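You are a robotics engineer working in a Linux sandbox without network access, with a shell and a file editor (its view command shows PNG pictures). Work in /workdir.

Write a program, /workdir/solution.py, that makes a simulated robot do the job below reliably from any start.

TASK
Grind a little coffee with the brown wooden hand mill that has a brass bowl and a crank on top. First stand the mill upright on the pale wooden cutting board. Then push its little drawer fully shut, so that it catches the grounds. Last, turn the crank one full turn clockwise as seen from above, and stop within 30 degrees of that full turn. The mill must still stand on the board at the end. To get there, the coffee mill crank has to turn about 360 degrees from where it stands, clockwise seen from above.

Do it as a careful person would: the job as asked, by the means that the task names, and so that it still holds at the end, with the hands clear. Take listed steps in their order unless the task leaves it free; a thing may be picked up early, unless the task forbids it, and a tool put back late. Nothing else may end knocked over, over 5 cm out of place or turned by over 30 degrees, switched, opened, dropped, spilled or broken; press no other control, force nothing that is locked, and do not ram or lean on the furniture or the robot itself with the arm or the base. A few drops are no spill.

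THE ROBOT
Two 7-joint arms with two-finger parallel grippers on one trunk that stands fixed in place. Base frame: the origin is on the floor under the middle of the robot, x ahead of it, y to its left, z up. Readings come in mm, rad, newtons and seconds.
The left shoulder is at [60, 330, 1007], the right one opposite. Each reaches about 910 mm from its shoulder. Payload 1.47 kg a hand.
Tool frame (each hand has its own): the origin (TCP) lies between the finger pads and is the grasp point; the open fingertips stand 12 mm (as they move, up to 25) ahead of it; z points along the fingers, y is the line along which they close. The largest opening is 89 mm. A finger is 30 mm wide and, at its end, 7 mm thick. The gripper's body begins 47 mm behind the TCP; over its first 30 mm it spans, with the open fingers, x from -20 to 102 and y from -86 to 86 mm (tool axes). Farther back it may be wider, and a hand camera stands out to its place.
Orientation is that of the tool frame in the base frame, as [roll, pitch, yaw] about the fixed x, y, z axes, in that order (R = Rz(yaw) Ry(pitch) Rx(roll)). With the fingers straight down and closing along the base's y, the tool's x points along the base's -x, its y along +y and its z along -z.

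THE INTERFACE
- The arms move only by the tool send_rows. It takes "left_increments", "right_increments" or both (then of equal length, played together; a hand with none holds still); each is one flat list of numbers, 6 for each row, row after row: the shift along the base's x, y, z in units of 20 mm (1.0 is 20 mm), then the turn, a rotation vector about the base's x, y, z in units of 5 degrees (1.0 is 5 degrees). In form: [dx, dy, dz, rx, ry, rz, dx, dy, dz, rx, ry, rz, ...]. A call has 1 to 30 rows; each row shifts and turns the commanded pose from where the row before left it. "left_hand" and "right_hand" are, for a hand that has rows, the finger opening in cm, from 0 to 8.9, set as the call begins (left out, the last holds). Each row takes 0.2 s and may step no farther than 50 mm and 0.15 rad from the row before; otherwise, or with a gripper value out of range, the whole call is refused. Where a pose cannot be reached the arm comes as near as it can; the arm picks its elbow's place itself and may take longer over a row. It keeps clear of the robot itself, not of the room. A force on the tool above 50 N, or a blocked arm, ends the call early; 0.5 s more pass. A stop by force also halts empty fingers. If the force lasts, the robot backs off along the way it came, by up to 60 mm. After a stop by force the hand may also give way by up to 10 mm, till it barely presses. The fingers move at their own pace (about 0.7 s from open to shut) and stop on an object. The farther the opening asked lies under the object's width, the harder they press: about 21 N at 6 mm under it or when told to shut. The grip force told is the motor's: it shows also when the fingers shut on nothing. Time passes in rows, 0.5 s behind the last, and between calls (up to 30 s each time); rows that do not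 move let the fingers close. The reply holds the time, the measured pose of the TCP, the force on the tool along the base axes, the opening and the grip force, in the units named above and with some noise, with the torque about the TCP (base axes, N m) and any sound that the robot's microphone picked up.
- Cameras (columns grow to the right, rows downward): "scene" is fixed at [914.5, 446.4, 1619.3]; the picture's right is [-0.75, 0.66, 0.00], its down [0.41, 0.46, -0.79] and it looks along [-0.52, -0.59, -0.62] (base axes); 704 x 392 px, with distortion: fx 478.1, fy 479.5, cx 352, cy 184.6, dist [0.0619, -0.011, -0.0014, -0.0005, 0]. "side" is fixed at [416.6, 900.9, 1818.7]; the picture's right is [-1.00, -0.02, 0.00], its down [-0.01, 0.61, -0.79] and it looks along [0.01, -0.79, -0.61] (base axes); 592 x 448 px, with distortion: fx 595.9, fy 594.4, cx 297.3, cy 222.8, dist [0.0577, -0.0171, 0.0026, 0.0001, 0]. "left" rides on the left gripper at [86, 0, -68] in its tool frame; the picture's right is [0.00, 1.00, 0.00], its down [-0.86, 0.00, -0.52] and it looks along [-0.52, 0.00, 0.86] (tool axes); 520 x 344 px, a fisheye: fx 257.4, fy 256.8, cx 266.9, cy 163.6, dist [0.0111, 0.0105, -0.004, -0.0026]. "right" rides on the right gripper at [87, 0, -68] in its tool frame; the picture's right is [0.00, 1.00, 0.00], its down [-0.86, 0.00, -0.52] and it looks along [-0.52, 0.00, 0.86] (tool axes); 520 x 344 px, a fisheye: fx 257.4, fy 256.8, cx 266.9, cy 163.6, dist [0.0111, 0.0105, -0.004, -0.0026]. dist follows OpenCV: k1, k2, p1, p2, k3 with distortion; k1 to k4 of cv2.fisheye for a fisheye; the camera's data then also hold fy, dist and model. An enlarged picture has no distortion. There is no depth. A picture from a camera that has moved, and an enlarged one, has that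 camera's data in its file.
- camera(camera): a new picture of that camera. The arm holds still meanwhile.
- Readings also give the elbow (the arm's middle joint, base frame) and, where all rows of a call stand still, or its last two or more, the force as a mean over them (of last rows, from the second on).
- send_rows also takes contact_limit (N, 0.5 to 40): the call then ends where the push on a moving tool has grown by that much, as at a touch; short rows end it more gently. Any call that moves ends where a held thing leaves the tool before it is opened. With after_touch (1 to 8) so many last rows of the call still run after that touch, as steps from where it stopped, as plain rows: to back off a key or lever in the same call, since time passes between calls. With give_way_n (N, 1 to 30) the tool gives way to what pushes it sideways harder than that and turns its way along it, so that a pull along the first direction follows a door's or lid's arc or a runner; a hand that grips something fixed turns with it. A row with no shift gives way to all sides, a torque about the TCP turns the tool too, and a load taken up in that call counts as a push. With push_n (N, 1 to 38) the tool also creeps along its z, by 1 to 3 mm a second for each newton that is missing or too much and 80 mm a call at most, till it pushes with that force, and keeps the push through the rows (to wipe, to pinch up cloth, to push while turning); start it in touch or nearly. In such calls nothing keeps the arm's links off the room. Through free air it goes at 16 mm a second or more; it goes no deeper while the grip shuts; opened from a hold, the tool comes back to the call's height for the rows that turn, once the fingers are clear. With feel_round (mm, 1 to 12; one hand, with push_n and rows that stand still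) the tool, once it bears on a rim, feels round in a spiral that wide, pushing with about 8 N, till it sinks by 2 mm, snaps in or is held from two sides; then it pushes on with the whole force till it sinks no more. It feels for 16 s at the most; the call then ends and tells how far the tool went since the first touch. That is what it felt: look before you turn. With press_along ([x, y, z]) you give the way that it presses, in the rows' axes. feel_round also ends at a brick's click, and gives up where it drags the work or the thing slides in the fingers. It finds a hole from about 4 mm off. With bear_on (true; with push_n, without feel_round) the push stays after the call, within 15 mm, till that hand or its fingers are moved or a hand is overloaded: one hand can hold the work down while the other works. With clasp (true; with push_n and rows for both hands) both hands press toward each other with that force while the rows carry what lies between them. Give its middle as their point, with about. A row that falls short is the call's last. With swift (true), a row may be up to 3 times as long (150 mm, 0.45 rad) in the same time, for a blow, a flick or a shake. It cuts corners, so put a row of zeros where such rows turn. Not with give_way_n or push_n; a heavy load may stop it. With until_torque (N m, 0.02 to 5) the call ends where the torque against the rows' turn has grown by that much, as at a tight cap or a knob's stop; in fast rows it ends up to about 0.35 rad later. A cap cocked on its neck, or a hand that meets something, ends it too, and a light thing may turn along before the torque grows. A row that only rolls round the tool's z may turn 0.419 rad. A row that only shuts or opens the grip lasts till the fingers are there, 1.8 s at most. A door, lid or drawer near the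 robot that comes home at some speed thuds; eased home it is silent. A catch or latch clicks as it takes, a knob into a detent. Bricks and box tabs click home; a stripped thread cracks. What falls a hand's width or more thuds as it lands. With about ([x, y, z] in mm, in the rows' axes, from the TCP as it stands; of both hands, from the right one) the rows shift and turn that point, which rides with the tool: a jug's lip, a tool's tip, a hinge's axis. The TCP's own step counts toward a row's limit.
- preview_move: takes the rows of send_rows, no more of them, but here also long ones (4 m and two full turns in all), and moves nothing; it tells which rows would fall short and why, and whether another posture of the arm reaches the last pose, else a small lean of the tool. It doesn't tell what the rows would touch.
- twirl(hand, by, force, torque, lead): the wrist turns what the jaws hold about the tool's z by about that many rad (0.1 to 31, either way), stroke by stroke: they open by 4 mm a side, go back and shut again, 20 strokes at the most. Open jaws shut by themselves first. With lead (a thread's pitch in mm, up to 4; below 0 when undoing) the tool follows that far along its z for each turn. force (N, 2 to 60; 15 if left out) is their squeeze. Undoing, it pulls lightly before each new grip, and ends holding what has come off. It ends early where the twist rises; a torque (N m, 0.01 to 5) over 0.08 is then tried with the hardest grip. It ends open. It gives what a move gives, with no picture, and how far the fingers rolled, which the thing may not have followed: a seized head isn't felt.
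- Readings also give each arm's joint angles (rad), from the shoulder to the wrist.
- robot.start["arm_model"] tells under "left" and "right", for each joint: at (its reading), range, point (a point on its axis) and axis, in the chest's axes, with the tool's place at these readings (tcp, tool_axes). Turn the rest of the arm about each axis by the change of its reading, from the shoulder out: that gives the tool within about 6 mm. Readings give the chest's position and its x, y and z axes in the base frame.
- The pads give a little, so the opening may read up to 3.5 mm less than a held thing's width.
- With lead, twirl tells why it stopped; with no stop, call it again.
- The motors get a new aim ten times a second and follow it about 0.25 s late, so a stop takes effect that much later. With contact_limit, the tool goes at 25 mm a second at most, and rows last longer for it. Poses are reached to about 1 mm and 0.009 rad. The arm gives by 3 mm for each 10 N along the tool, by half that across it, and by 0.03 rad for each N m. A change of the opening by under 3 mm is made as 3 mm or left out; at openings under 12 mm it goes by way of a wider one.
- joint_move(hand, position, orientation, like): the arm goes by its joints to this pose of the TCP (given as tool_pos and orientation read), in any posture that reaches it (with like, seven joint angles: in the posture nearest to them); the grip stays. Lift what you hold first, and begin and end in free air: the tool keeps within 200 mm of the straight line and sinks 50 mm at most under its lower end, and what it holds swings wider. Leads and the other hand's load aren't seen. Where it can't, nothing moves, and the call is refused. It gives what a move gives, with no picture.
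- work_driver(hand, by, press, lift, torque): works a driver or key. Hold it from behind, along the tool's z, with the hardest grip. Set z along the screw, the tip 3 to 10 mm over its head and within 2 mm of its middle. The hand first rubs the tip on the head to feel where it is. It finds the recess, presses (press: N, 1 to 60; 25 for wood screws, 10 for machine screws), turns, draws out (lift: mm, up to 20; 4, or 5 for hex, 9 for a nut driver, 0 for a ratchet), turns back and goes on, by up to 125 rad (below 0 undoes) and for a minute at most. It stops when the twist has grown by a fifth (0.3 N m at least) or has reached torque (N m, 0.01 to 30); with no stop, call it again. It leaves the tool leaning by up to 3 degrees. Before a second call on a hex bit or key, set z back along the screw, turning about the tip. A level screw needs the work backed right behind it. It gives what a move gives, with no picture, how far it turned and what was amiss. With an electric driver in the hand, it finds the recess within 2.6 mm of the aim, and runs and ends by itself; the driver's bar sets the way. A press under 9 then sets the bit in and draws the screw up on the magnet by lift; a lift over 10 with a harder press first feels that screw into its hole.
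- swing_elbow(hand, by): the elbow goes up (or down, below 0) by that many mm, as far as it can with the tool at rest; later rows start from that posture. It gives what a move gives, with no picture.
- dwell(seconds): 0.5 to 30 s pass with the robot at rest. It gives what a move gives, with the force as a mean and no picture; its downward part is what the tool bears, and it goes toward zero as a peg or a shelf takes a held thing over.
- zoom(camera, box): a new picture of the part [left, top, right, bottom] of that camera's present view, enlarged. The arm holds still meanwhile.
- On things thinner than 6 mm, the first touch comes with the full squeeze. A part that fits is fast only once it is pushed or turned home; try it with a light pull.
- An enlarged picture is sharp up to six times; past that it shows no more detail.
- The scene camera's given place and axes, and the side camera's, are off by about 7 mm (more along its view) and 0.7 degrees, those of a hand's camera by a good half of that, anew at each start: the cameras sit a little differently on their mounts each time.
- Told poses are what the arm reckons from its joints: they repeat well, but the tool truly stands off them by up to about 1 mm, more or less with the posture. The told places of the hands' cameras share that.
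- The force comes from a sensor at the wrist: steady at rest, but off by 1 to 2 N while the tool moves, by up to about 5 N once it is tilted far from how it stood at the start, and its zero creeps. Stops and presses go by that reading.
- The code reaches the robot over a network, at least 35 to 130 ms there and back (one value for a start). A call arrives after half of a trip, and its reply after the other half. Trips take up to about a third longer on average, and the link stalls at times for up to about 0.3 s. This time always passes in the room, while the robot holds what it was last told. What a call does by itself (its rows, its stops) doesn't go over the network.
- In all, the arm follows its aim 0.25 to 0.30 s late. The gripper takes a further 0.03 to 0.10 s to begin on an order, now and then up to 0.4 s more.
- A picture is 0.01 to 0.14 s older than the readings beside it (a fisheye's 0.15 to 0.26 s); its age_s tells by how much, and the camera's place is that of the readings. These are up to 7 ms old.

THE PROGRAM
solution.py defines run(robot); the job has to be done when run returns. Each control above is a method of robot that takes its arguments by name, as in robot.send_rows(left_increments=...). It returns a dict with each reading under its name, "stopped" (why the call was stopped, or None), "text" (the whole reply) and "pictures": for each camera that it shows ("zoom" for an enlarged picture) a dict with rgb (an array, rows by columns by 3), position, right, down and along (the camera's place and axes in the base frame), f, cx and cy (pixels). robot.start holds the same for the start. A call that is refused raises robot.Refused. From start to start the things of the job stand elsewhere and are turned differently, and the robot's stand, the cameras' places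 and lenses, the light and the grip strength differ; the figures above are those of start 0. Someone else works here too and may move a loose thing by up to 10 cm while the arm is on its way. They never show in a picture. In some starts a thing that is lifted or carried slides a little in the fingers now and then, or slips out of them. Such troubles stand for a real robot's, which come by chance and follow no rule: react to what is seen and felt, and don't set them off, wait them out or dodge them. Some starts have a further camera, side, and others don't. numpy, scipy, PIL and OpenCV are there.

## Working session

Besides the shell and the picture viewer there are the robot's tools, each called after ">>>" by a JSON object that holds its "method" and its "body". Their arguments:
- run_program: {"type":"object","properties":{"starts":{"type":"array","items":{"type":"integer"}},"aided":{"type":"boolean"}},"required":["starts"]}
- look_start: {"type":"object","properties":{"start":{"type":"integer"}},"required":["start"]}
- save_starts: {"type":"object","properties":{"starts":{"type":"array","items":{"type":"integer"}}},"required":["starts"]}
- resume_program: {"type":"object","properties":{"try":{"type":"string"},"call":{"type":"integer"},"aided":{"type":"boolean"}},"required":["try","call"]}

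Start 0 reads:
time: 0.0
left_tool_pos: [357.3, 160.3, 1237.9]
left_orientation: [3.141, 0.001, 3.141]
left_wrist_force: [0.0, 0.0, 0.0]
left_moment: [0.0, 0.0, 0.0]
left_width: 88.9
left_finger_force: 0.0
left_joint angles: [1.127, -0.333, -0.426, 1.538, -0.145, 1.906, -2.468]
left_elbow: [57.9, 385.1, 1300.0]
right_tool_pos: [301.4, -108.1, 1288.7]
right_orientation: [3.142, 0.0, -3.141]
right_wrist_force: [0.0, 0.0, 0.0]
right_moment: [0.0, 0.0, 0.0]
right_width: 88.9
right_finger_force: 0.0
right_joint angles: [0.716, -0.218, 0.021, 1.293, 0.005, 2.066, -2.403]
right_elbow: [49.9, -337.0, 1303.9]
chest position: [0.1, -0.1, 1007.1]
chest axes: [[1.0, 0.0, 0.0], [0.0, 1.0, 0.0], [0.0, 0.0, 1.0]]
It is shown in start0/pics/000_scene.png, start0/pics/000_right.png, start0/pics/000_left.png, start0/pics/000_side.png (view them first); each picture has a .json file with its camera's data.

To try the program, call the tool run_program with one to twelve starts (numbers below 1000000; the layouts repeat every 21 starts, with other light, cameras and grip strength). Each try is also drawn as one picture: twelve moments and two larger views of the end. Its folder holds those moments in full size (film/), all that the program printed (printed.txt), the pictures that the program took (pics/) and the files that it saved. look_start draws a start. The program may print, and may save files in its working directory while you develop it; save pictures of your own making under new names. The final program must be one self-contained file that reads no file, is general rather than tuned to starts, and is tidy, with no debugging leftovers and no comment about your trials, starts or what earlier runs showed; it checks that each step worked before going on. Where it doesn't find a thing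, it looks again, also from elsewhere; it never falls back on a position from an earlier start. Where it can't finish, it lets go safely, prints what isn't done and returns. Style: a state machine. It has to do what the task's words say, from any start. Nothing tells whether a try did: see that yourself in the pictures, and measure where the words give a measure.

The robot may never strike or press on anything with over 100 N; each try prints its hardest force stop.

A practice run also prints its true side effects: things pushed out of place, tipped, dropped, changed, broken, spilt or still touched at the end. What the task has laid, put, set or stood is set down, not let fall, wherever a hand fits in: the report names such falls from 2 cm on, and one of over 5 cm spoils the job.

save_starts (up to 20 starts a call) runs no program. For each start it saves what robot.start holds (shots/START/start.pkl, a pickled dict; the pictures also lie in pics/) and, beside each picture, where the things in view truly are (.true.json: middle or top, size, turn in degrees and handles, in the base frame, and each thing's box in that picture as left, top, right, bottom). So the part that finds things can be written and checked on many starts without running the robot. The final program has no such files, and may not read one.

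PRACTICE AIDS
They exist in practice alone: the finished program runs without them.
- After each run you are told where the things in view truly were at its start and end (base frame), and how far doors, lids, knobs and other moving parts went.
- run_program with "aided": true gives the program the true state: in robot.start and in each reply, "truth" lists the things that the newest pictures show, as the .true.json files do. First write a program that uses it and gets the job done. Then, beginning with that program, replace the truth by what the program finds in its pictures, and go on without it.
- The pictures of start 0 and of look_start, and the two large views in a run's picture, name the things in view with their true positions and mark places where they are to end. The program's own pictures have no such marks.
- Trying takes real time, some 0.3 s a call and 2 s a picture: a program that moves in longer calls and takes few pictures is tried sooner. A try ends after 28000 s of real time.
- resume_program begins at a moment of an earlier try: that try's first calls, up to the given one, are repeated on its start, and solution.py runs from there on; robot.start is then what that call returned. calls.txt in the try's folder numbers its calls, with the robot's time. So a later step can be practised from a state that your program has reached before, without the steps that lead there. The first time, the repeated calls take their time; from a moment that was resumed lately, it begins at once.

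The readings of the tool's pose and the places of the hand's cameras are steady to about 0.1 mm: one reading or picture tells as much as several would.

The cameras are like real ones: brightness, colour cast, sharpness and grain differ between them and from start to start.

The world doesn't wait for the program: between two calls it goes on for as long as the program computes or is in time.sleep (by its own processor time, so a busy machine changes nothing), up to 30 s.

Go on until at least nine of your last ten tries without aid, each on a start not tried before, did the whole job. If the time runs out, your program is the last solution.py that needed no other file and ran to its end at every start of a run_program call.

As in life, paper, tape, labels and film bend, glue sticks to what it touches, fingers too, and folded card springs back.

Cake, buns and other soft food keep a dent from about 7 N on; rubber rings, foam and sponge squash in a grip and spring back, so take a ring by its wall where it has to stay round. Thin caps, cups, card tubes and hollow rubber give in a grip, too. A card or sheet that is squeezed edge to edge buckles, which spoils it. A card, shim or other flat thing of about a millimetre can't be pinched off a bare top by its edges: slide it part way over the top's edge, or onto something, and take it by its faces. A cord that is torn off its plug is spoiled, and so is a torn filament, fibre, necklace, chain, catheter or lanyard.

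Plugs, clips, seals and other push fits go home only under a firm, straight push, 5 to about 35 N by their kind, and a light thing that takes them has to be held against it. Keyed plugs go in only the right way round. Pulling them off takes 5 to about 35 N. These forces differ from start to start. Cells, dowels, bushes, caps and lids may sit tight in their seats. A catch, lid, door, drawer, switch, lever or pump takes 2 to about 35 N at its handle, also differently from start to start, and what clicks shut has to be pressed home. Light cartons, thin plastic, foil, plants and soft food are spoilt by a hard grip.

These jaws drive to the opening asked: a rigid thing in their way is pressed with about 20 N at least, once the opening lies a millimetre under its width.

```bash
cd /workdir; ls -laR . | head -50; cat start0/pics/*.json; nproc; python3 -c "import cv2, scipy, numpy; print(cv2.__version__, scipy.__version__, numpy.__version__)"; python3 --version
```

```text
.:
total 16
drwxr-xr-x  4 agent agent 4096 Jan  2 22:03 .
drwxr-xr-x 22 root  root  4096 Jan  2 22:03 ..
drwxr-xr-x  2 agent agent 4096 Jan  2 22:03 pics
drwxr-xr-x  3 agent agent 4096 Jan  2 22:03 start0

./pics:
total 8
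drwxr-xr-x 2 agent agent 4096 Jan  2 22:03 .
drwxr-xr-x 4 agent agent 4096 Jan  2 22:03 ..

./start0:
total 12
drwxr-xr-x 3 agent agent 4096 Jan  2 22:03 .
drwxr-xr-x 4 agent agent 4096 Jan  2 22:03 ..
drwxr-xr-x 2 agent agent 4096 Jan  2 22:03 pics

./start0/pics:
total 1436
drwxr-xr-x 2 agent agent   4096 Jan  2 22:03 .
drwxr-xr-x 3 agent agent   4096 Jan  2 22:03 ..
-rw-r--r-- 1 agent agent    263 Jan  1  1970 000_left.json
-rw-r--r-- 1 agent agent 281252 Jan  1  1970 000_left.png
-rw-r--r-- 1 agent agent    267 Jan  1  1970 000_right.json
-rw-r--r-- 1 agent agent 307173 Jan  1  1970 000_right.png
-rw-r--r-- 1 agent agent    274 Jan  1  1970 000_scene.json
-rw-r--r-- 1 agent agent 460947 Jan  1  1970 000_scene.png
-rw-r--r-- 1 agent agent    273 Jan  1  1970 000_side.json
-rw-r--r-- 1 agent agent 392758 Jan  1  1970 000_side.png
{"position": [270.6, 162.0, 1304.3], "right": [0.0017, 1.0, 0.001], "down": [0.856, -0.0019, 0.5169], "along": [0.5169, 0.0, -0.856], "f": 257.4, "cx": 266.9, "cy": 163.6, "fy": 256.8, "dist": [0.0111, 0.0105, -0.004, -0.0026], "model": "fisheye", "age_s": 0.199}{"position": [215.1, -107.4, 1356.8], "right": [0.0009, 1.0, 0.0004], "down": [0.8568, -0.001, 0.5157], "along": [0.5157, -0.0, -0.8568], "f": 257.4, "cx": 266.9, "cy": 163.6, "fy": 256.8, "dist": [0.0111, 0.0105, -0.004, -0.0026], "model": "fisheye", "age_s": 0.186}{"position": [914.5, 446.4, 1619.3], "right": [-0.749, 0.6626, 0.0], "down": [0.4076, 0.4607, -0.7884], "along": [-0.5224, -0.5905, -0.6152], "f": 478.1, "cx": 352.0, "cy": 184.6, "fy": 479.5, "dist": [0.0619, -0.011, -0.0014, -0.0005, 0], "model": "radial", "age_s": 0.023}{"position": [416.6, 900.9, 1818.7], "right": [-0.9998, -0.0188, 0.0], "down": [-0.0115, 0.61, -0.7923], "along": [0.0149, -0.7922, -0.6101], "f": 595.9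, "cx": 297.3, "cy": 222.8, "fy": 594.4, "dist": [0.0577, -0.0171, 0.0026, 0.0001, 0], "model": "radial", "age_s": 0.026}2
4.12.0 1.16.1 2.3.5
Python 3.13.15
```

View /workdir/start0/pics/000_scene.png

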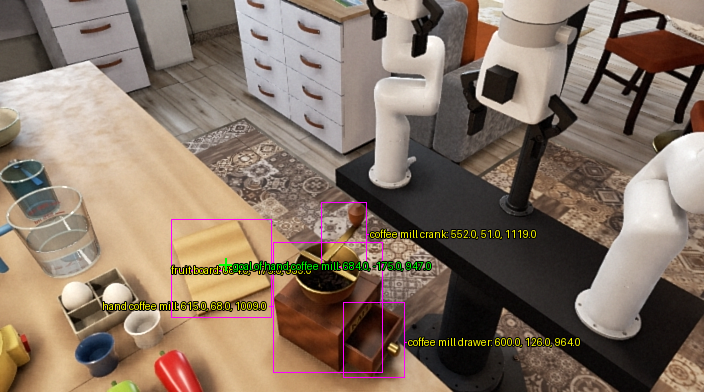

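View /workdir/start0/pics/000_side.png

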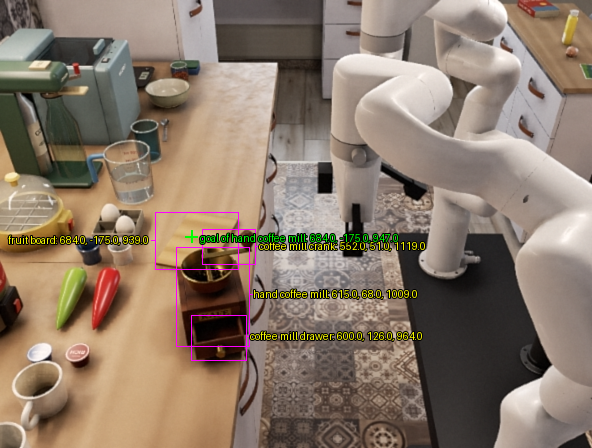

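View /workdir/start0/pics/000_left.png

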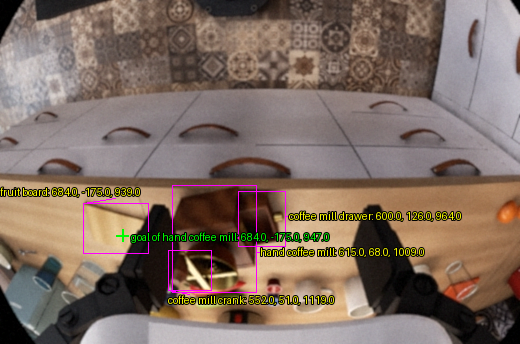

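View /workdir/start0/pics/000_right.png

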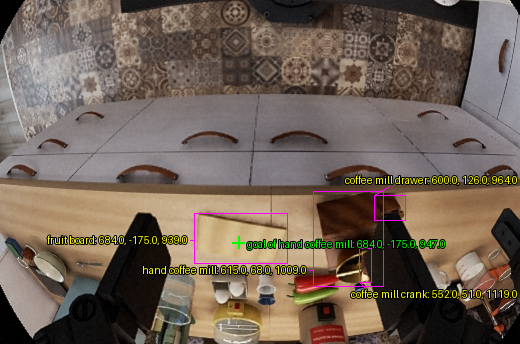

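>>> {"method": "save_starts", "body": {"starts": [0,1,2,3,4,5,6,7,8,9,10,11,12,13,14,15,16,17,18,19]}}

```text
shots/0: start.pkl, pics/000_scene.true.json, pics/000_right.true.json, pics/000_left.true.json, pics/000_side.true.json
shots/1: start.pkl, pics/000_scene.true.json, pics/000_right.true.json, pics/000_left.true.json, pics/000_side.true.json
shots/2: start.pkl, pics/000_scene.true.json, pics/000_right.true.json, pics/000_left.true.json, pics/000_side.true.json
shots/3: start.pkl, pics/000_scene.true.json, pics/000_right.true.json, pics/000_left.true.json, pics/000_side.true.json
shots/4: start.pkl, pics/000_scene.true.json, pics/000_right.true.json, pics/000_left.true.json, pics/000_side.true.json
shots/5: start.pkl, pics/000_scene.true.json, pics/000_right.true.json, pics/000_left.true.json, pics/000_side.true.json
shots/6: start.pkl, pics/000_scene.true.json, pics/000_right.true.json, pics/000_left.true.json, pics/000_side.true.json
shots/7: start.pkl, pics/000_scene.true.json, pics/000_right.true.json, pics/000_left.true.json, pics/000_side.true.json
shots/8: start.pkl, pics/000_scene.true.json, pics/000_right.true.json, pics/000_left.true.json, pics/000_side.true.json
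shots/9: start.pkl, pics/000_scene.true.json, pics/000_right.true.json, pics/000_left.true.json, pics/000_side.true.json
shots/10: start.pkl, pics/000_scene.true.json, pics/000_right.true.json, pics/000_left.true.json, pics/000_side.true.json
shots/11: start.pkl, pics/000_scene.true.json, pics/000_right.true.json, pics/000_left.true.json, pics/000_side.true.json
shots/12: start.pkl, pics/000_scene.true.json, pics/000_right.true.json, pics/000_left.true.json, pics/000_side.true.json
shots/13: start.pkl, pics/000_scene.true.json, pics/000_right.true.json, pics/000_left.true.json, pics/000_side.true.json
shots/14: start.pkl, pics/000_scene.true.json, pics/000_right.true.json, pics/000_left.true.json, pics/000_side.true.json
shots/15: start.pkl, pics/000_scene.true.json, pics/000_right.true.json, pics/000_left.true.json, pics/000_side.true.json
shots/16: start.pkl, pics/000_scene.true.json, pics/000_right.true.json, pics/000_left.true.json, pics/000_side.true.json
shots/17: start.pkl, pics/000_scene.true.json, pics/000_right.true.json, pics/000_left.true.json, pics/000_side.true.json
shots/18: start.pkl, pics/000_scene.true.json, pics/000_right.true.json, pics/000_left.true.json, pics/000_side.true.json
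shots/19: start.pkl, pics/000_scene.true.json, pics/000_right.true.json, pics/000_left.true.json, pics/000_side.true.json
```

>>> {"method": "save_starts", "body": {"starts": [20,21,22,23,24,25,26,27,28,29,30,31,32,33,34,35,36,37,38,39]}}

```text
shots/20: start.pkl, pics/000_scene.true.json, pics/000_right.true.json, pics/000_left.true.json, pics/000_side.true.json
shots/21: start.pkl, pics/000_scene.true.json, pics/000_right.true.json, pics/000_left.true.json, pics/000_side.true.json
shots/22: start.pkl, pics/000_scene.true.json, pics/000_right.true.json, pics/000_left.true.json, pics/000_side.true.json
shots/23: start.pkl, pics/000_scene.true.json, pics/000_right.true.json, pics/000_left.true.json, pics/000_side.true.json
shots/24: start.pkl, pics/000_scene.true.json, pics/000_right.true.json, pics/000_left.true.json, pics/000_side.true.json
shots/25: start.pkl, pics/000_scene.true.json, pics/000_right.true.json, pics/000_left.true.json, pics/000_side.true.json
shots/26: start.pkl, pics/000_scene.true.json, pics/000_right.true.json, pics/000_left.true.json, pics/000_side.true.json
shots/27: start.pkl, pics/000_scene.true.json, pics/000_right.true.json, pics/000_left.true.json, pics/000_side.true.json
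shots/28: start.pkl, pics/000_scene.true.json, pics/000_right.true.json, pics/000_left.true.json, pics/000_side.true.json
shots/29: start.pkl, pics/000_scene.true.json, pics/000_right.true.json, pics/000_left.true.json, pics/000_side.true.json
shots/30: start.pkl, pics/000_scene.true.json, pics/000_right.true.json, pics/000_left.true.json, pics/000_side.true.json
shots/31: start.pkl, pics/000_scene.true.json, pics/000_right.true.json, pics/000_left.true.json, pics/000_side.true.json
shots/32: start.pkl, pics/000_scene.true.json, pics/000_right.true.json, pics/000_left.true.json, pics/000_side.true.json
shots/33: start.pkl, pics/000_scene.true.json, pics/000_right.true.json, pics/000_left.true.json, pics/000_side.true.json
shots/34: start.pkl, pics/000_scene.true.json, pics/000_right.true.json, pics/000_left.true.json, pics/000_side.true.json
shots/35: start.pkl, pics/000_scene.true.json, pics/000_right.true.json, pics/000_left.true.json, pics/000_side.true.json
shots/36: start.pkl, pics/000_scene.true.json, pics/000_right.true.json, pics/000_left.true.json, pics/000_side.true.json
shots/37: start.pkl, pics/000_scene.true.json, pics/000_right.true.json, pics/000_left.true.json, pics/000_side.true.json
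shots/38: start.pkl, pics/000_scene.true.json, pics/000_right.true.json, pics/000_left.true.json, pics/000_side.true.json
shots/39: start.pkl, pics/000_scene.true.json, pics/000_right.true.json, pics/000_left.true.json, pics/000_side.true.json
```

```bash
cd /workdir; ls shots/0 shots/0/pics; cat shots/0/pics/000_scene.true.json; echo; python3 -c "
import pickle
d=pickle.load(open('shots/0/start.pkl','rb'))
for k,v in d.items():
    if k=='pictures':
        for c,p in v.items(): print(c,{a:(b if a!='rgb' else b.shape) for a,b in p.items()})
    else: print(k,v)
"
```

```text
shots/0:
pics
start.pkl

shots/0/pics:
000_left.json
000_left.png
000_left.true.json
000_right.json
000_right.png
000_right.true.json
000_scene.json
000_scene.png
000_scene.true.json
000_side.json
000_side.png
000_side.true.json
{"time_s": 0.0, "things": [{"name": "hand coffee mill", "centre": [615.0, 68.0, 1009.0], "size": [120.0, 120.0, 149.0], "yaw": -165.0, "tilt": 0, "foot_top_z": [935.0, 1084.0], "box": [273, 242, 382, 372]}, {"name": "fruit board", "centre": [684.0, -175.0, 939.0], "size": [130.0, 200.0, 9.0], "yaw": -13.0, "tilt": 0, "foot_top_z": [935.0, 944.0], "box": [171, 219, 271, 317]}, {"name": "coffee mill drawer", "centre": [600.0, 126.0, 964.0], "handles": [[584.0, 186.0, 970.0]], "moves": "slides", "axis": [-0.26, 0.97, 0.0], "now": 50.0, "shut_open": [0.0, 70.0], "box": [343, 302, 404, 377]}, {"name": "coffee mill crank", "centre": [552.0, 51.0, 1119.0], "handles": [[540.0, 48.0, 1127.0]], "moves": "turns", "axis": [0.0, 0.0, -1.0], "pivot": [615.0, 68.0, 1095.0], "now": 0.0, "shut_open": [0.0, 360.0], "box": [321, 202, 366, 267]}]}
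stopped None
text time: 0.0
left_tool_pos: [357.3, 160.3, 1237.9]
left_orientation: [3.141, 0.001, 3.141]
left_wrist_force: [0.0, 0.0, 0.0]
left_moment: [0.0, 0.0, 0.0]
left_width: 88.9
left_finger_force: 0.0
left_joint angles: [1.127, -0.333, -0.426, 1.538, -0.145, 1.906, -2.468]
left_elbow: [57.9, 385.1, 1300.0]
right_tool_pos: [301.4, -108.1, 1288.7]
right_orientation: [3.142, 0.0, -3.141]
right_wrist_force: [0.0, 0.0, 0.0]
right_moment: [0.0, 0.0, 0.0]
right_width: 88.9
right_finger_force: 0.0
right_joint angles: [0.716, -0.218, 0.021, 1.293, 0.005, 2.066, -2.403]
right_elbow: [49.9, -337.0, 1303.9]
chest position: [0.1, -0.1, 1007.1]
chest axes: [[1.0, 0.0, 0.0], [0.0, 1.0, 0.0], [0.0, 0.0, 1.0]]
time 0.0
left_tool_pos [357.3, 160.3, 1237.9]
left_orientation [3.141, 0.001, 3.141]
left_wrist_force [0.0, 0.0, 0.0]
left_moment [0.0, 0.0, 0.0]
left_width 88.9
left_finger_force 0.0
left_joint angles [1.127, -0.333, -0.426, 1.538, -0.145, 1.906, -2.468]
left_elbow [57.9, 385.1, 1300.0]
right_tool_pos [301.4, -108.1, 1288.7]
right_orientation [3.142, 0.0, -3.141]
right_wrist_force [0.0, 0.0, 0.0]
right_moment [0.0, 0.0, 0.0]
right_width 88.9
right_finger_force 0.0
right_joint angles [0.716, -0.218, 0.021, 1.293, 0.005, 2.066, -2.403]
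right_elbow [49.9, -337.0, 1303.9]
chest position [0.1, -0.1, 1007.1]
chest axes [[1.0, 0.0, 0.0], [0.0, 1.0, 0.0], [0.0, 0.0, 1.0]]
scene {'position': array([ 914.5,  446.4, 1619.3]), 'right': array([-0.749 ,  0.6626,  0.    ]), 'down': array([ 0.4076,  0.4607, -0.7884]), 'along': array([-0.5224, -0.5905, -0.6152]), 'f': 478.1, 'cx': 352.0, 'cy': 184.6, 'fy': 479.5, 'dist': array([ 0.0619, -0.011 , -0.0014, -0.0005,  0.    ]), 'model': 'radial', 'age_s': 0.023, 'rgb': (392, 704, 3)}
right {'position': array([ 215.1, -107.4, 1356.8]), 'right': array([9.e-04, 1.e+00, 4.e-04]), 'down': array([ 0.8568, -0.001 ,  0.5157]), 'along': array([ 0.5157, -0.    , -0.8568]), 'f': 257.4, 'cx': 266.9, 'cy': 163.6, 'fy': 256.8, 'dist': array([ 0.0111,  0.0105, -0.004 , -0.0026]), 'model': 'fisheye', 'age_s': 0.186, 'rgb': (344, 520, 3)}
left {'position': array([ 270.6,  162. , 1304.3]), 'right': array([0.0017, 1.    , 0.001 ]), 'down': array([ 0.856 , -0.0019,  0.5169]), 'along': array([ 0.5169,  0.    , -0.856 ]), 'f': 257.4, 'cx': 266.9, 'cy': 163.6, 'fy': 256.8, 'dist': array([ 0.0111,  0.0105, -0.004 , -0.0026]), 'model': 'fisheye', 'age_s': 0.199, 'rgb': (344, 520, 3)}
side {'position': array([ 416.6,  900.9, 1818.7]), 'right': array([-0.9998, -0.0188,  0.    ]), 'down': array([-0.0115,  0.61  , -0.7923]), 'along': array([ 0.0149, -0.7922, -0.6101]), 'f': 595.9, 'cx': 297.3, 'cy': 222.8, 'fy': 594.4, 'dist': array([ 0.0577, -0.0171,  0.0026,  0.0001,  0.    ]), 'model': 'radial', 'age_s': 0.026, 'rgb': (448, 592, 3)}
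arm_model {'left': {'at': [1.12766, -0.33353, -0.42638, 1.53798, -0.14504, 1.90538, -2.46807], 'range': [[-3.05433, 3.05433], [-2.02458, 2.05949], [-3.05433, 3.05433], [-0.05236, 3.15905], [-3.05433, 3.05433], [-1.65806, 3.10669], [-3.05433, 3.05433]], 'point': [[60.0, 330.0, 0.0], [60.0, 330.0, 0.0], [18.9, 416.7, 276.8], [57.8, 385.2, 292.5], [297.7, 207.6, 477.6], [297.7, 207.6, 477.6], [357.2, 160.2, 380.6]], 'axis': [[0.0, 0.0, -1.0], [0.9034, 0.4288, 0.0], [0.1404, -0.2958, -0.9449], [0.655, 0.7434, -0.1354], [-0.7375, 0.5898, -0.3289], [0.6243, 0.7812, 0.0011], [-0.0012, -0.0005, 1.0]], 'slides': [False, False, False, False, False, False, False], 'tcp': [357.3, 160.3, 230.8], 'tool_axes': [[-1.0, 0.0007, -0.0012], [0.0007, 1.0, 0.0005], [0.0012, 0.0005, -1.0]]}, 'right': {'at': [0.71558, -0.21852, 0.02042, 1.29311, 0.00471, 2.06699, -2.40384], 'range': [[-3.05433, 3.05433], [-2.02458, 2.05949], [-3.05433, 3.05433], [-0.05236, 3.15905], [-3.05433, 3.05433], [-1.65806, 3.10669], [-3.05433, 3.05433]], 'point': [[60.0, -330.0, 0.0], [60.0, -330.0, 0.0], [12.1, -371.7, 286.0], [50.0, -337.2, 297.4], [245.3, -159.1, 528.6], [245.3, -159.1, 528.6], [301.6, -108.0, 431.6]], 'axis': [[0.0, 0.0, 1.0], [-0.6561, 0.7547, 0.0], [-0.1636, -0.1422, 0.9762], [-0.671, 0.7415, -0.0044], [0.6507, 0.5917, 0.476], [-0.6727, 0.7399, -0.0002], [0.0001, -0.0002, -1.0]], 'slides': [False, False, False, False, False, False, False], 'tcp': [301.6, -108.1, 281.8], 'tool_axes': [[-1.0, -0.0001, -0.0001], [-0.0001, 1.0, -0.0002], [0.0001, -0.0002, -1.0]]}}
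```

```bash
cd /workdir; cat > tab.py <<'E'
import json,glob,pickle,numpy as np
for s in range(40):
    T={}
    for f in glob.glob(f'shots/{s}/pics/*.true.json'):
        for t in json.load(open(f))['things']: T[t['name']]=t
    d=pickle.load(open(f'shots/{s}/start.pkl','rb'))
    m=T.get('hand coffee mill');b=T.get('fruit board');dr=T.get('coffee mill drawer');c=T.get('coffee mill crank')
    ca=np.array(c['handles'][0])-c['pivot']
    print(s,'mill',m['centre'],m['size'],m['yaw'],m['tilt'],m['foot_top_z'],'| board',b['centre'],b['size'],b['yaw'],'| dr',dr['axis'][:2],dr['now'],'| crank',round(np.degrees(np.arctan2(ca[1],ca[0]))),round(np.hypot(*ca[:2])),ca[2], list(T.keys())[4:])
for s in range(40):
    d=pickle.load(open(f'shots/{s}/start.pkl','rb'))
    print(s,d['left_tool_pos'],d['right_tool_pos'],d['chest position'],[(c,p['rgb'].shape[:2],p['f']) for c,p in d['pictures'].items()],d['pictures']['scene']['position'])
E
python3 tab.py
```

```text
0 mill [615.0, 68.0, 1009.0] [120.0, 120.0, 149.0] -165.0 0 [935.0, 1084.0] | board [684.0, -175.0, 939.0] [130.0, 200.0, 9.0] -13.0 | dr [-0.26, 0.97] 50.0 | crank -165 78 32.0 []
1 mill [662.0, 12.0, 1009.0] [120.0, 120.0, 149.0] 2.0 0 [935.0, 1084.0] | board [682.0, -184.0, 939.0] [130.0, 200.0, 9.0] 149.0 | dr [0.04, -1.0] 50.0 | crank 2 78 32.0 []
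2 mill [659.0, 4.0, 1009.0] [120.0, 120.0, 149.0] -122.0 0 [935.0, 1084.0] | board [731.0, -205.0, 939.0] [130.0, 200.0, 9.0] 4.0 | dr [-0.85, 0.53] 50.0 | crank -122 78 32.0 []
3 mill [708.0, 94.0, 1009.0] [120.0, 120.0, 149.0] -93.0 0 [935.0, 1084.0] | board [639.0, -110.0, 939.0] [130.0, 200.0, 9.0] -169.0 | dr [-1.0, 0.05] 50.0 | crank -93 78 32.0 []
4 mill [620.0, 249.0, 1009.0] [120.0, 120.0, 149.0] -107.0 0 [935.0, 1084.0] | board [603.0, -14.0, 939.0] [130.0, 200.0, 9.0] 74.0 | dr [-0.96, 0.29] 50.0 | crank -107 78 32.0 []
5 mill [662.0, 220.0, 1009.0] [120.0, 120.0, 149.0] 27.0 0 [935.0, 1084.0] | board [702.0, -139.0, 939.0] [130.0, 200.0, 9.0] 172.0 | dr [0.45, -0.89] 50.0 | crank 27 78 32.0 []
6 mill [780.0, 215.0, 1009.0] [120.0, 120.0, 149.0] -50.0 0 [935.0, 1084.0] | board [710.0, -33.0, 939.0] [130.0, 200.0, 9.0] 18.0 | dr [-0.77, -0.64] 50.0 | crank -50 78 32.0 []
7 mill [613.0, 176.0, 1009.0] [120.0, 120.0, 149.0] -87.0 0 [935.0, 1084.0] | board [576.0, -95.0, 939.0] [130.0, 200.0, 9.0] -97.0 | dr [-1.0, -0.06] 50.0 | crank -87 78 32.0 []
8 mill [707.0, 188.0, 1009.0] [120.0, 120.0, 149.0] -7.0 0 [935.0, 1084.0] | board [647.0, -141.0, 939.0] [130.0, 200.0, 9.0] -82.0 | dr [-0.13, -0.99] 50.0 | crank -7 78 32.0 []
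9 mill [626.0, 29.0, 1009.0] [120.0, 120.0, 149.0] -164.0 0 [935.0, 1084.0] | board [664.0, -227.0, 939.0] [130.0, 200.0, 9.0] 172.0 | dr [-0.27, 0.96] 50.0 | crank -164 78 32.0 []
10 mill [711.0, 196.0, 1009.0] [120.0, 120.0, 149.0] -54.0 0 [935.0, 1084.0] | board [653.0, -129.0, 939.0] [130.0, 200.0, 9.0] 7.0 | dr [-0.81, -0.59] 50.0 | crank -54 78 32.0 []
11 mill [613.0, 212.0, 1009.0] [120.0, 120.0, 149.0] -52.0 0 [935.0, 1084.0] | board [642.0, -133.0, 939.0] [130.0, 200.0, 9.0] -168.0 | dr [-0.79, -0.61] 50.0 | crank -53 78 32.0 []
12 mill [683.0, 305.0, 1009.0] [120.0, 120.0, 149.0] -159.0 0 [935.0, 1084.0] | board [679.0, -65.0, 939.0] [130.0, 200.0, 9.0] -164.0 | dr [-0.36, 0.93] 50.0 | crank -159 78 32.0 []
13 mill [707.0, -24.0, 1009.0] [120.0, 120.0, 149.0] -94.0 0 [935.0, 1084.0] | board [600.0, -226.0, 939.0] [130.0, 200.0, 9.0] -1.0 | dr [-1.0, 0.07] 50.0 | crank -94 78 32.0 []
14 mill [639.0, 30.0, 1009.0] [120.0, 120.0, 149.0] 98.0 0 [935.0, 1084.0] | board [592.0, -231.0, 939.0] [130.0, 200.0, 9.0] -13.0 | dr [0.99, 0.14] 50.0 | crank 98 78 32.0 []
15 mill [672.0, 77.0, 1009.0] [120.0, 120.0, 149.0] 27.0 0 [935.0, 1084.0] | board [708.0, -179.0, 939.0] [130.0, 200.0, 9.0] 172.0 | dr [0.45, -0.89] 50.0 | crank 27 78 32.0 []
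16 mill [681.0, 29.0, 1009.0] [120.0, 120.0, 149.0] -121.0 0 [935.0, 1084.0] | board [644.0, -206.0, 939.0] [130.0, 200.0, 9.0] 108.0 | dr [-0.86, 0.52] 50.0 | crank -121 78 32.0 []
17 mill [651.0, 93.0, 1009.0] [120.0, 120.0, 149.0] -11.0 0 [935.0, 1084.0] | board [645.0, -180.0, 939.0] [130.0, 200.0, 9.0] 57.0 | dr [-0.2, -0.98] 50.0 | crank -11 77 32.0 []
18 mill [712.0, 132.0, 1009.0] [120.0, 120.0, 149.0] 41.0 0 [935.0, 1084.0] | board [709.0, -136.0, 939.0] [130.0, 200.0, 9.0] 9.0 | dr [0.65, -0.76] 50.0 | crank 41 78 32.0 []
19 mill [615.0, 141.0, 1009.0] [120.0, 120.0, 149.0] -98.0 0 [935.0, 1084.0] | board [627.0, -110.0, 939.0] [130.0, 200.0, 9.0] -58.0 | dr [-0.99, 0.15] 50.0 | crank -99 78 32.0 []
20 mill [652.0, 17.0, 1009.0] [120.0, 120.0, 149.0] -20.0 0 [935.0, 1084.0] | board [693.0, -221.0, 939.0] [130.0, 200.0, 9.0] -80.0 | dr [-0.34, -0.94] 50.0 | crank -20 78 32.0 []
21 mill [615.0, 68.0, 1009.0] [120.0, 120.0, 149.0] -165.0 0 [935.0, 1084.0] | board [684.0, -175.0, 939.0] [130.0, 200.0, 9.0] -13.0 | dr [-0.26, 0.97] 50.0 | crank -165 78 32.0 []
22 mill [662.0, 12.0, 1009.0] [120.0, 120.0, 149.0] 2.0 0 [935.0, 1084.0] | board [682.0, -184.0, 939.0] [130.0, 200.0, 9.0] 149.0 | dr [0.04, -1.0] 50.0 | crank 2 78 32.0 []
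23 mill [659.0, 4.0, 1009.0] [120.0, 120.0, 149.0] -122.0 0 [935.0, 1084.0] | board [731.0, -205.0, 939.0] [130.0, 200.0, 9.0] 4.0 | dr [-0.85, 0.53] 50.0 | crank -122 78 32.0 []
24 mill [708.0, 94.0, 1009.0] [120.0, 120.0, 149.0] -93.0 0 [935.0, 1084.0] | board [639.0, -110.0, 939.0] [130.0, 200.0, 9.0] -169.0 | dr [-1.0, 0.05] 50.0 | crank -93 78 32.0 []
25 mill [620.0, 249.0, 1009.0] [120.0, 120.0, 149.0] -107.0 0 [935.0, 1084.0] | board [603.0, -14.0, 939.0] [130.0, 200.0, 9.0] 74.0 | dr [-0.96, 0.29] 50.0 | crank -107 78 32.0 []
26 mill [662.0, 220.0, 1009.0] [120.0, 120.0, 149.0] 27.0 0 [935.0, 1084.0] | board [702.0, -139.0, 939.0] [130.0, 200.0, 9.0] 172.0 | dr [0.45, -0.89] 50.0 | crank 27 78 32.0 []
27 mill [780.0, 215.0, 1009.0] [120.0, 120.0, 149.0] -50.0 0 [935.0, 1084.0] | board [710.0, -33.0, 939.0] [130.0, 200.0, 9.0] 18.0 | dr [-0.77, -0.64] 50.0 | crank -50 78 32.0 []
28 mill [613.0, 176.0, 1009.0] [120.0, 120.0, 149.0] -87.0 0 [935.0, 1084.0] | board [576.0, -95.0, 939.0] [130.0, 200.0, 9.0] -97.0 | dr [-1.0, -0.06] 50.0 | crank -87 78 32.0 []
29 mill [707.0, 188.0, 1009.0] [120.0, 120.0, 149.0] -7.0 0 [935.0, 1084.0] | board [647.0, -141.0, 939.0] [130.0, 200.0, 9.0] -82.0 | dr [-0.13, -0.99] 50.0 | crank -7 78 32.0 []
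30 mill [626.0, 29.0, 1009.0] [120.0, 120.0, 149.0] -164.0 0 [935.0, 1084.0] | board [664.0, -227.0, 939.0] [130.0, 200.0, 9.0] 172.0 | dr [-0.27, 0.96] 50.0 | crank -164 78 32.0 []
31 mill [711.0, 196.0, 1009.0] [120.0, 120.0, 149.0] -54.0 0 [935.0, 1084.0] | board [653.0, -129.0, 939.0] [130.0, 200.0, 9.0] 7.0 | dr [-0.81, -0.59] 50.0 | crank -54 78 32.0 []
32 mill [613.0, 212.0, 1009.0] [120.0, 120.0, 149.0] -52.0 0 [935.0, 1084.0] | board [642.0, -133.0, 939.0] [130.0, 200.0, 9.0] -168.0 | dr [-0.79, -0.61] 50.0 | crank -53 78 32.0 []
33 mill [683.0, 305.0, 1009.0] [120.0, 120.0, 149.0] -159.0 0 [935.0, 1084.0] | board [679.0, -65.0, 939.0] [130.0, 200.0, 9.0] -164.0 | dr [-0.36, 0.93] 50.0 | crank -159 78 32.0 []
34 mill [707.0, -24.0, 1009.0] [120.0, 120.0, 149.0] -94.0 0 [935.0, 1084.0] | board [600.0, -226.0, 939.0] [130.0, 200.0, 9.0] -1.0 | dr [-1.0, 0.07] 50.0 | crank -94 78 32.0 []
35 mill [639.0, 30.0, 1009.0] [120.0, 120.0, 149.0] 98.0 0 [935.0, 1084.0] | board [592.0, -231.0, 939.0] [130.0, 200.0, 9.0] -13.0 | dr [0.99, 0.14] 50.0 | crank 98 78 32.0 []
36 mill [672.0, 77.0, 1009.0] [120.0, 120.0, 149.0] 27.0 0 [935.0, 1084.0] | board [708.0, -179.0, 939.0] [130.0, 200.0, 9.0] 172.0 | dr [0.45, -0.89] 50.0 | crank 27 78 32.0 []
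37 mill [681.0, 29.0, 1009.0] [120.0, 120.0, 149.0] -121.0 0 [935.0, 1084.0] | board [644.0, -206.0, 939.0] [130.0, 200.0, 9.0] 108.0 | dr [-0.86, 0.52] 50.0 | crank -121 78 32.0 []
38 mill [651.0, 93.0, 1009.0] [120.0, 120.0, 149.0] -11.0 0 [935.0, 1084.0] | board [645.0, -180.0, 939.0] [130.0, 200.0, 9.0] 57.0 | dr [-0.2, -0.98] 50.0 | crank -11 77 32.0 []
39 mill [712.0, 132.0, 1009.0] [120.0, 120.0, 149.0] 41.0 0 [935.0, 1084.0] | board [709.0, -136.0, 939.0] [130.0, 200.0, 9.0] 9.0 | dr [0.65, -0.76] 50.0 | crank 41 78 32.0 []
0 [357.3, 160.3, 1237.9] [301.4, -108.1, 1288.7] [0.1, -0.1, 1007.1] [('scene', (392, 704), 478.1), ('right', (344, 520), 257.4), ('left', (344, 520), 257.4), ('side', (448, 592), 595.9)] [ 914.5  446.4 1619.3]
1 [375.4, 110.9, 1238.0] [339.2, -195.4, 1238.6] [0.1, -0.2, 1007.1] [('scene', (392, 704), 548.2), ('right', (344, 520), 257.4), ('left', (344, 520), 257.4), ('side', (448, 592), 467.3)] [ 912.8 -878.4 1943.1]
2 [374.7, 113.8, 1237.9] [294.3, -127.1, 1304.1] [0.0, -0.1, 1007.1] [('scene', (392, 704), 480.8), ('right', (344, 520), 257.4), ('left', (344, 520), 257.4), ('side', (448, 592), 595.9)] [ 756.   353.9 1752.9]
3 [295.5, 123.0, 1271.0] [299.9, -112.8, 1296.4] [0.1, 0.1, 1007.0] [('scene', (392, 704), 538.2), ('right', (344, 520), 257.4), ('left', (344, 520), 257.4), ('side', (448, 592), 595.9)] [ 386.  -455.7 1765.1]
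4 [256.7, 191.2, 1301.0] [312.8, -69.8, 1237.6] [-0.1, 0.1, 1007.0] [('scene', (392, 704), 438.9), ('right', (344, 520), 257.4), ('left', (344, 520), 257.4), ('side', (448, 592), 595.9)] [ 650.   607.7 1706.9]
5 [251.5, 198.9, 1330.1] [315.2, -60.3, 1238.2] [-0.0, 0.1, 1006.9] [('scene', (392, 704), 439.6), ('right', (344, 520), 257.4), ('left', (344, 520), 257.4), ('side', (448, 592), 448.8)] [1159.7 -124.  1800.3]
6 [262.0, 184.0, 1316.2] [314.1, -63.5, 1238.3] [0.1, -0.1, 1006.9] [('scene', (392, 704), 548.2), ('right', (344, 520), 257.4), ('left', (344, 520), 257.4), ('side', (448, 592), 595.9)] [ 655.1 -729.2 2020.8]
7 [285.9, 144.6, 1307.2] [374.3, -114.8, 1237.9] [0.0, -0.1, 1007.0] [('scene', (392, 704), 522.3), ('right', (344, 520), 257.4), ('left', (344, 520), 257.4), ('side', (448, 592), 595.9)] [ 240.   454.7 1742.3]
8 [263.0, 182.7, 1292.3] [305.4, -97.9, 1281.7] [-0.1, 0.1, 1006.9] [('scene', (392, 704), 548.2), ('right', (344, 520), 257.4), ('left', (344, 520), 257.4), ('side', (448, 592), 506.9)] [ 867.1 -705.1 2082. ]
9 [358.2, 157.0, 1260.1] [359.2, -156.8, 1238.0] [-0.1, -0.1, 1007.0] [('scene', (392, 704), 469.6), ('right', (344, 520), 257.4), ('left', (344, 520), 257.4), ('side', (448, 592), 595.9)] [ 818.6  486.1 1577.7]
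10 [327.4, 214.6, 1238.0] [312.8, -69.6, 1238.0] [-0.0, 0.0, 1007.1] [('scene', (392, 704), 465.4), ('right', (344, 520), 257.4), ('left', (344, 520), 257.4), ('side', (448, 592), 595.9)] [ 820.  -409.7 1774.2]
11 [322.1, 222.3, 1237.9] [377.2, -104.8, 1237.9] [-0.2, -0.0, 1007.1] [('scene', (392, 704), 548.2), ('right', (344, 520), 257.4), ('left', (344, 520), 257.4), ('side', (448, 592), 496.3)] [ 252.6  584.  1662.3]
12 [285.5, 268.0, 1238.0] [319.6, -18.0, 1272.9] [0.1, -0.1, 1007.1] [('scene', (392, 704), 436.3), ('right', (344, 520), 257.4), ('left', (344, 520), 257.4), ('side', (448, 592), 595.9)] [ 881.7  671.3 1638.4]
13 [304.8, 492.0, 1238.0] [328.4, -215.3, 1274.9] [0.0, -0.1, 1007.0] [('scene', (392, 704), 548.2), ('right', (344, 520), 257.4), ('left', (344, 520), 257.4), ('side', (448, 592), 512.7)] [ 473.7 -484.4 1880.8]
14 [355.8, 163.8, 1237.5] [367.6, -133.5, 1238.3] [0.0, -0.1, 1007.1] [('scene', (392, 704), 541.2), ('right', (344, 520), 257.4), ('left', (344, 520), 257.4), ('side', (448, 592), 529.4)] [1013.5  429.3 1623.9]
15 [296.8, 119.8, 1309.3] [308.0, -88.0, 1272.4] [-0.0, -0.0, 1006.9] [('scene', (392, 704), 456.5), ('right', (344, 520), 257.4), ('left', (344, 520), 257.4), ('side', (448, 592), 595.9)] [1062.6 -146.1 1861.7]
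16 [287.7, 515.8, 1237.9] [345.9, -184.1, 1237.9] [0.0, 0.1, 1007.1] [('scene', (392, 704), 548.2), ('right', (344, 520), 257.4), ('left', (344, 520), 257.4), ('side', (448, 592), 595.9)] [ 917.1  680.5 1764. ]
17 [301.7, 109.8, 1291.4] [373.6, -117.3, 1237.8] [-0.1, -0.0, 1006.9] [('scene', (392, 704), 548.2), ('right', (344, 520), 257.4), ('left', (344, 520), 257.4), ('side', (448, 592), 448.6)] [1226.4 -394.6 2058.1]
18 [267.6, 176.1, 1317.6] [311.4, -76.6, 1238.0] [0.1, -0.0, 1007.2] [('scene', (392, 704), 548.2), ('right', (344, 520), 257.4), ('left', (344, 520), 257.4), ('side', (448, 592), 504.7)] [1235.7 -637.6 1977.3]
19 [340.7, 192.8, 1271.8] [310.8, -75.3, 1266.3] [0.1, -0.1, 1006.9] [('scene', (392, 704), 518.3), ('right', (344, 520), 257.4), ('left', (344, 520), 257.4), ('side', (448, 592), 595.9)] [ 395.8  581.  1651.8]
20 [378.0, 102.7, 1238.2] [265.9, -179.2, 1326.4] [0.1, -0.0, 1006.9] [('scene', (392, 704), 524.3), ('right', (344, 520), 257.4), ('left', (344, 520), 257.4), ('side', (448, 592), 595.9)] [ 814.  -717.7 1604.3]
21 [282.1, 152.8, 1324.4] [372.6, -120.2, 1237.9] [0.3, -0.0, 1007.0] [('scene', (392, 704), 499.0), ('right', (344, 520), 257.4), ('left', (344, 520), 257.4), ('side', (448, 592), 595.9)] [ 807.   488.5 1660.8]
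22 [308.7, 87.0, 1289.3] [283.2, -150.1, 1299.1] [-0.0, -0.1, 1007.1] [('scene', (392, 704), 498.2), ('right', (344, 520), 257.4), ('left', (344, 520), 257.4), ('side', (448, 592), 595.9)] [ 941.3 -598.4 1710.7]
23 [293.1, 508.6, 1238.0] [291.1, -134.1, 1309.0] [0.3, -0.0, 1007.0] [('scene', (392, 704), 483.8), ('right', (344, 520), 257.4), ('left', (344, 520), 257.4), ('side', (448, 592), 595.9)] [ 573.5  755.9 1816.1]
24 [289.1, 137.4, 1280.9] [299.0, -115.2, 1258.4] [0.0, 0.0, 1007.0] [('scene', (392, 704), 498.9), ('right', (344, 520), 257.4), ('left', (344, 520), 257.4), ('side', (448, 592), 595.9)] [ 643.4  487.9 1702.4]
25 [313.2, 234.9, 1295.9] [314.4, -63.0, 1238.0] [-0.1, 0.1, 1006.8] [('scene', (392, 704), 513.5), ('right', (344, 520), 257.4), ('left', (344, 520), 257.4), ('side', (448, 592), 595.9)] [ 510.9  577.6 1752.3]
26 [328.6, 213.1, 1238.0] [317.9, -38.6, 1264.4] [-0.1, -0.1, 1006.9] [('scene', (392, 704), 547.7), ('right', (344, 520), 257.4), ('left', (344, 520), 257.4), ('side', (448, 592), 595.9)] [1257.4   -4.1 1719.5]
27 [317.6, 228.9, 1259.0] [307.7, -88.5, 1285.3] [-0.0, -0.1, 1006.8] [('scene', (392, 704), 503.4), ('right', (344, 520), 257.4), ('left', (344, 520), 257.4), ('side', (448, 592), 595.9)] [ 824.  -492.  1698.6]
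28 [319.3, 226.5, 1258.0] [314.5, -58.0, 1238.4] [0.0, -0.0, 1006.9] [('scene', (392, 704), 548.2), ('right', (344, 520), 257.4), ('left', (344, 520), 257.4), ('side', (448, 592), 561.1)] [ 403.6  867.1 1879.5]
29 [331.7, 208.5, 1237.9] [314.8, -60.1, 1238.0] [-0.1, -0.1, 1007.0] [('scene', (392, 704), 489.9), ('right', (344, 520), 257.4), ('left', (344, 520), 257.4), ('side', (448, 592), 595.9)] [ 847.5 -658.3 1590.6]
30 [344.2, 186.5, 1275.9] [352.5, -171.7, 1237.7] [-0.1, 0.1, 1007.1] [('scene', (392, 704), 548.2), ('right', (344, 520), 257.4), ('left', (344, 520), 257.4), ('side', (448, 592), 595.9)] [ 918.7  658.8 1919.9]
31 [358.1, 156.5, 1263.0] [375.1, -111.8, 1238.3] [-0.1, -0.1, 1006.9] [('scene', (392, 704), 548.2), ('right', (344, 520), 257.4), ('left', (344, 520), 257.4), ('side', (448, 592), 525.6)] [ 162.1  719.2 1933.6]
32 [260.4, 186.6, 1314.3] [307.0, -89.7, 1269.4] [0.0, 0.0, 1007.0] [('scene', (392, 704), 411.0), ('right', (344, 520), 257.4), ('left', (344, 520), 257.4), ('side', (448, 592), 595.9)] [ 852.9 -411.4 1715.2]
33 [386.4, 470.2, 1238.2] [463.0, -16.4, 1237.4] [-0.3, -0.2, 1007.1] [('scene', (392, 704), 548.2), ('right', (344, 520), 257.4), ('left', (344, 520), 257.4), ('side', (448, 592), 460.7)] [ 884.   781.1 2092.5]
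34 [309.0, 83.9, 1278.0] [280.4, -154.5, 1320.4] [-0.0, 0.0, 1007.0] [('scene', (392, 704), 538.8), ('right', (344, 520), 257.4), ('left', (344, 520), 257.4), ('side', (448, 592), 549.8)] [ 478.4  486.4 1618.1]
35 [273.9, 165.8, 1290.6] [357.4, -160.3, 1238.4] [-0.0, 0.1, 1007.2] [('scene', (392, 704), 531.7), ('right', (344, 520), 257.4), ('left', (344, 520), 257.4), ('side', (448, 592), 595.9)] [1071.8  354.4 1587.2]
36 [351.7, 172.9, 1238.4] [354.3, -166.6, 1237.9] [-0.1, 0.1, 1006.9] [('scene', (392, 704), 519.5), ('right', (344, 520), 257.4), ('left', (344, 520), 257.4), ('side', (448, 592), 595.9)] [1075.  -337.  1794.7]
37 [378.1, 101.8, 1238.4] [347.9, -179.7, 1261.5] [-0.0, -0.0, 1007.2] [('scene', (392, 704), 425.8), ('right', (344, 520), 257.4), ('left', (344, 520), 257.4), ('side', (448, 592), 595.9)] [ 836.8  373.2 1668.9]
38 [364.2, 142.1, 1237.7] [288.4, -139.3, 1283.9] [-0.2, -0.1, 1007.0] [('scene', (392, 704), 548.2), ('right', (344, 520), 257.4), ('left', (344, 520), 257.4), ('side', (448, 592), 595.9)] [1005.4 -593.6 2098.1]
39 [260.8, 186.6, 1312.0] [311.7, -74.3, 1237.8] [0.0, 0.0, 1007.1] [('scene', (392, 704), 465.1), ('right', (344, 520), 257.4), ('left', (344, 520), 257.4), ('side', (448, 592), 595.9)] [1177.3 -226.2 1760.1]
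```

```bash
cd /workdir; mkdir -p v; cat > mont.py <<'E'
import cv2,numpy as np,sys
def mont(files,out,cols,w,h,labels=None):
    ims=[]
    for i,f in enumerate(files):
        im=cv2.imread(f) if isinstance(f,str) else f
        if im is None: im=np.zeros((h,w,3),np.uint8)
        s=min(w/im.shape[1],h/im.shape[0]); im=cv2.resize(im,None,fx=s,fy=s,interpolation=cv2.INTER_AREA if s<1 else cv2.INTER_CUBIC)
        o=np.zeros((h,w,3),np.uint8); o[:im.shape[0],:im.shape[1]]=im[:h,:w]
        if labels: cv2.putText(o,str(labels[i]),(4,16),0,0.55,(0,255,0),2)
        ims.append(o)
    while len(ims)%cols: ims.append(np.zeros((h,w,3),np.uint8))
    cv2.imwrite(out,np.vstack([np.hstack(ims[i:i+cols]) for i in range(0,len(ims),cols)]))
if __name__=='__main__':
    mont([f'shots/{s}/pics/000_scene.png' for s in range(12)],'v/m1.png',3,640,380,list(range(12)))
    mont([f'shots/{s}/pics/000_scene.png' for s in range(12,24)],'v/m2.png',3,640,380,list(range(12,24)))
E
python3 mont.py
```

```text
(no output)
```

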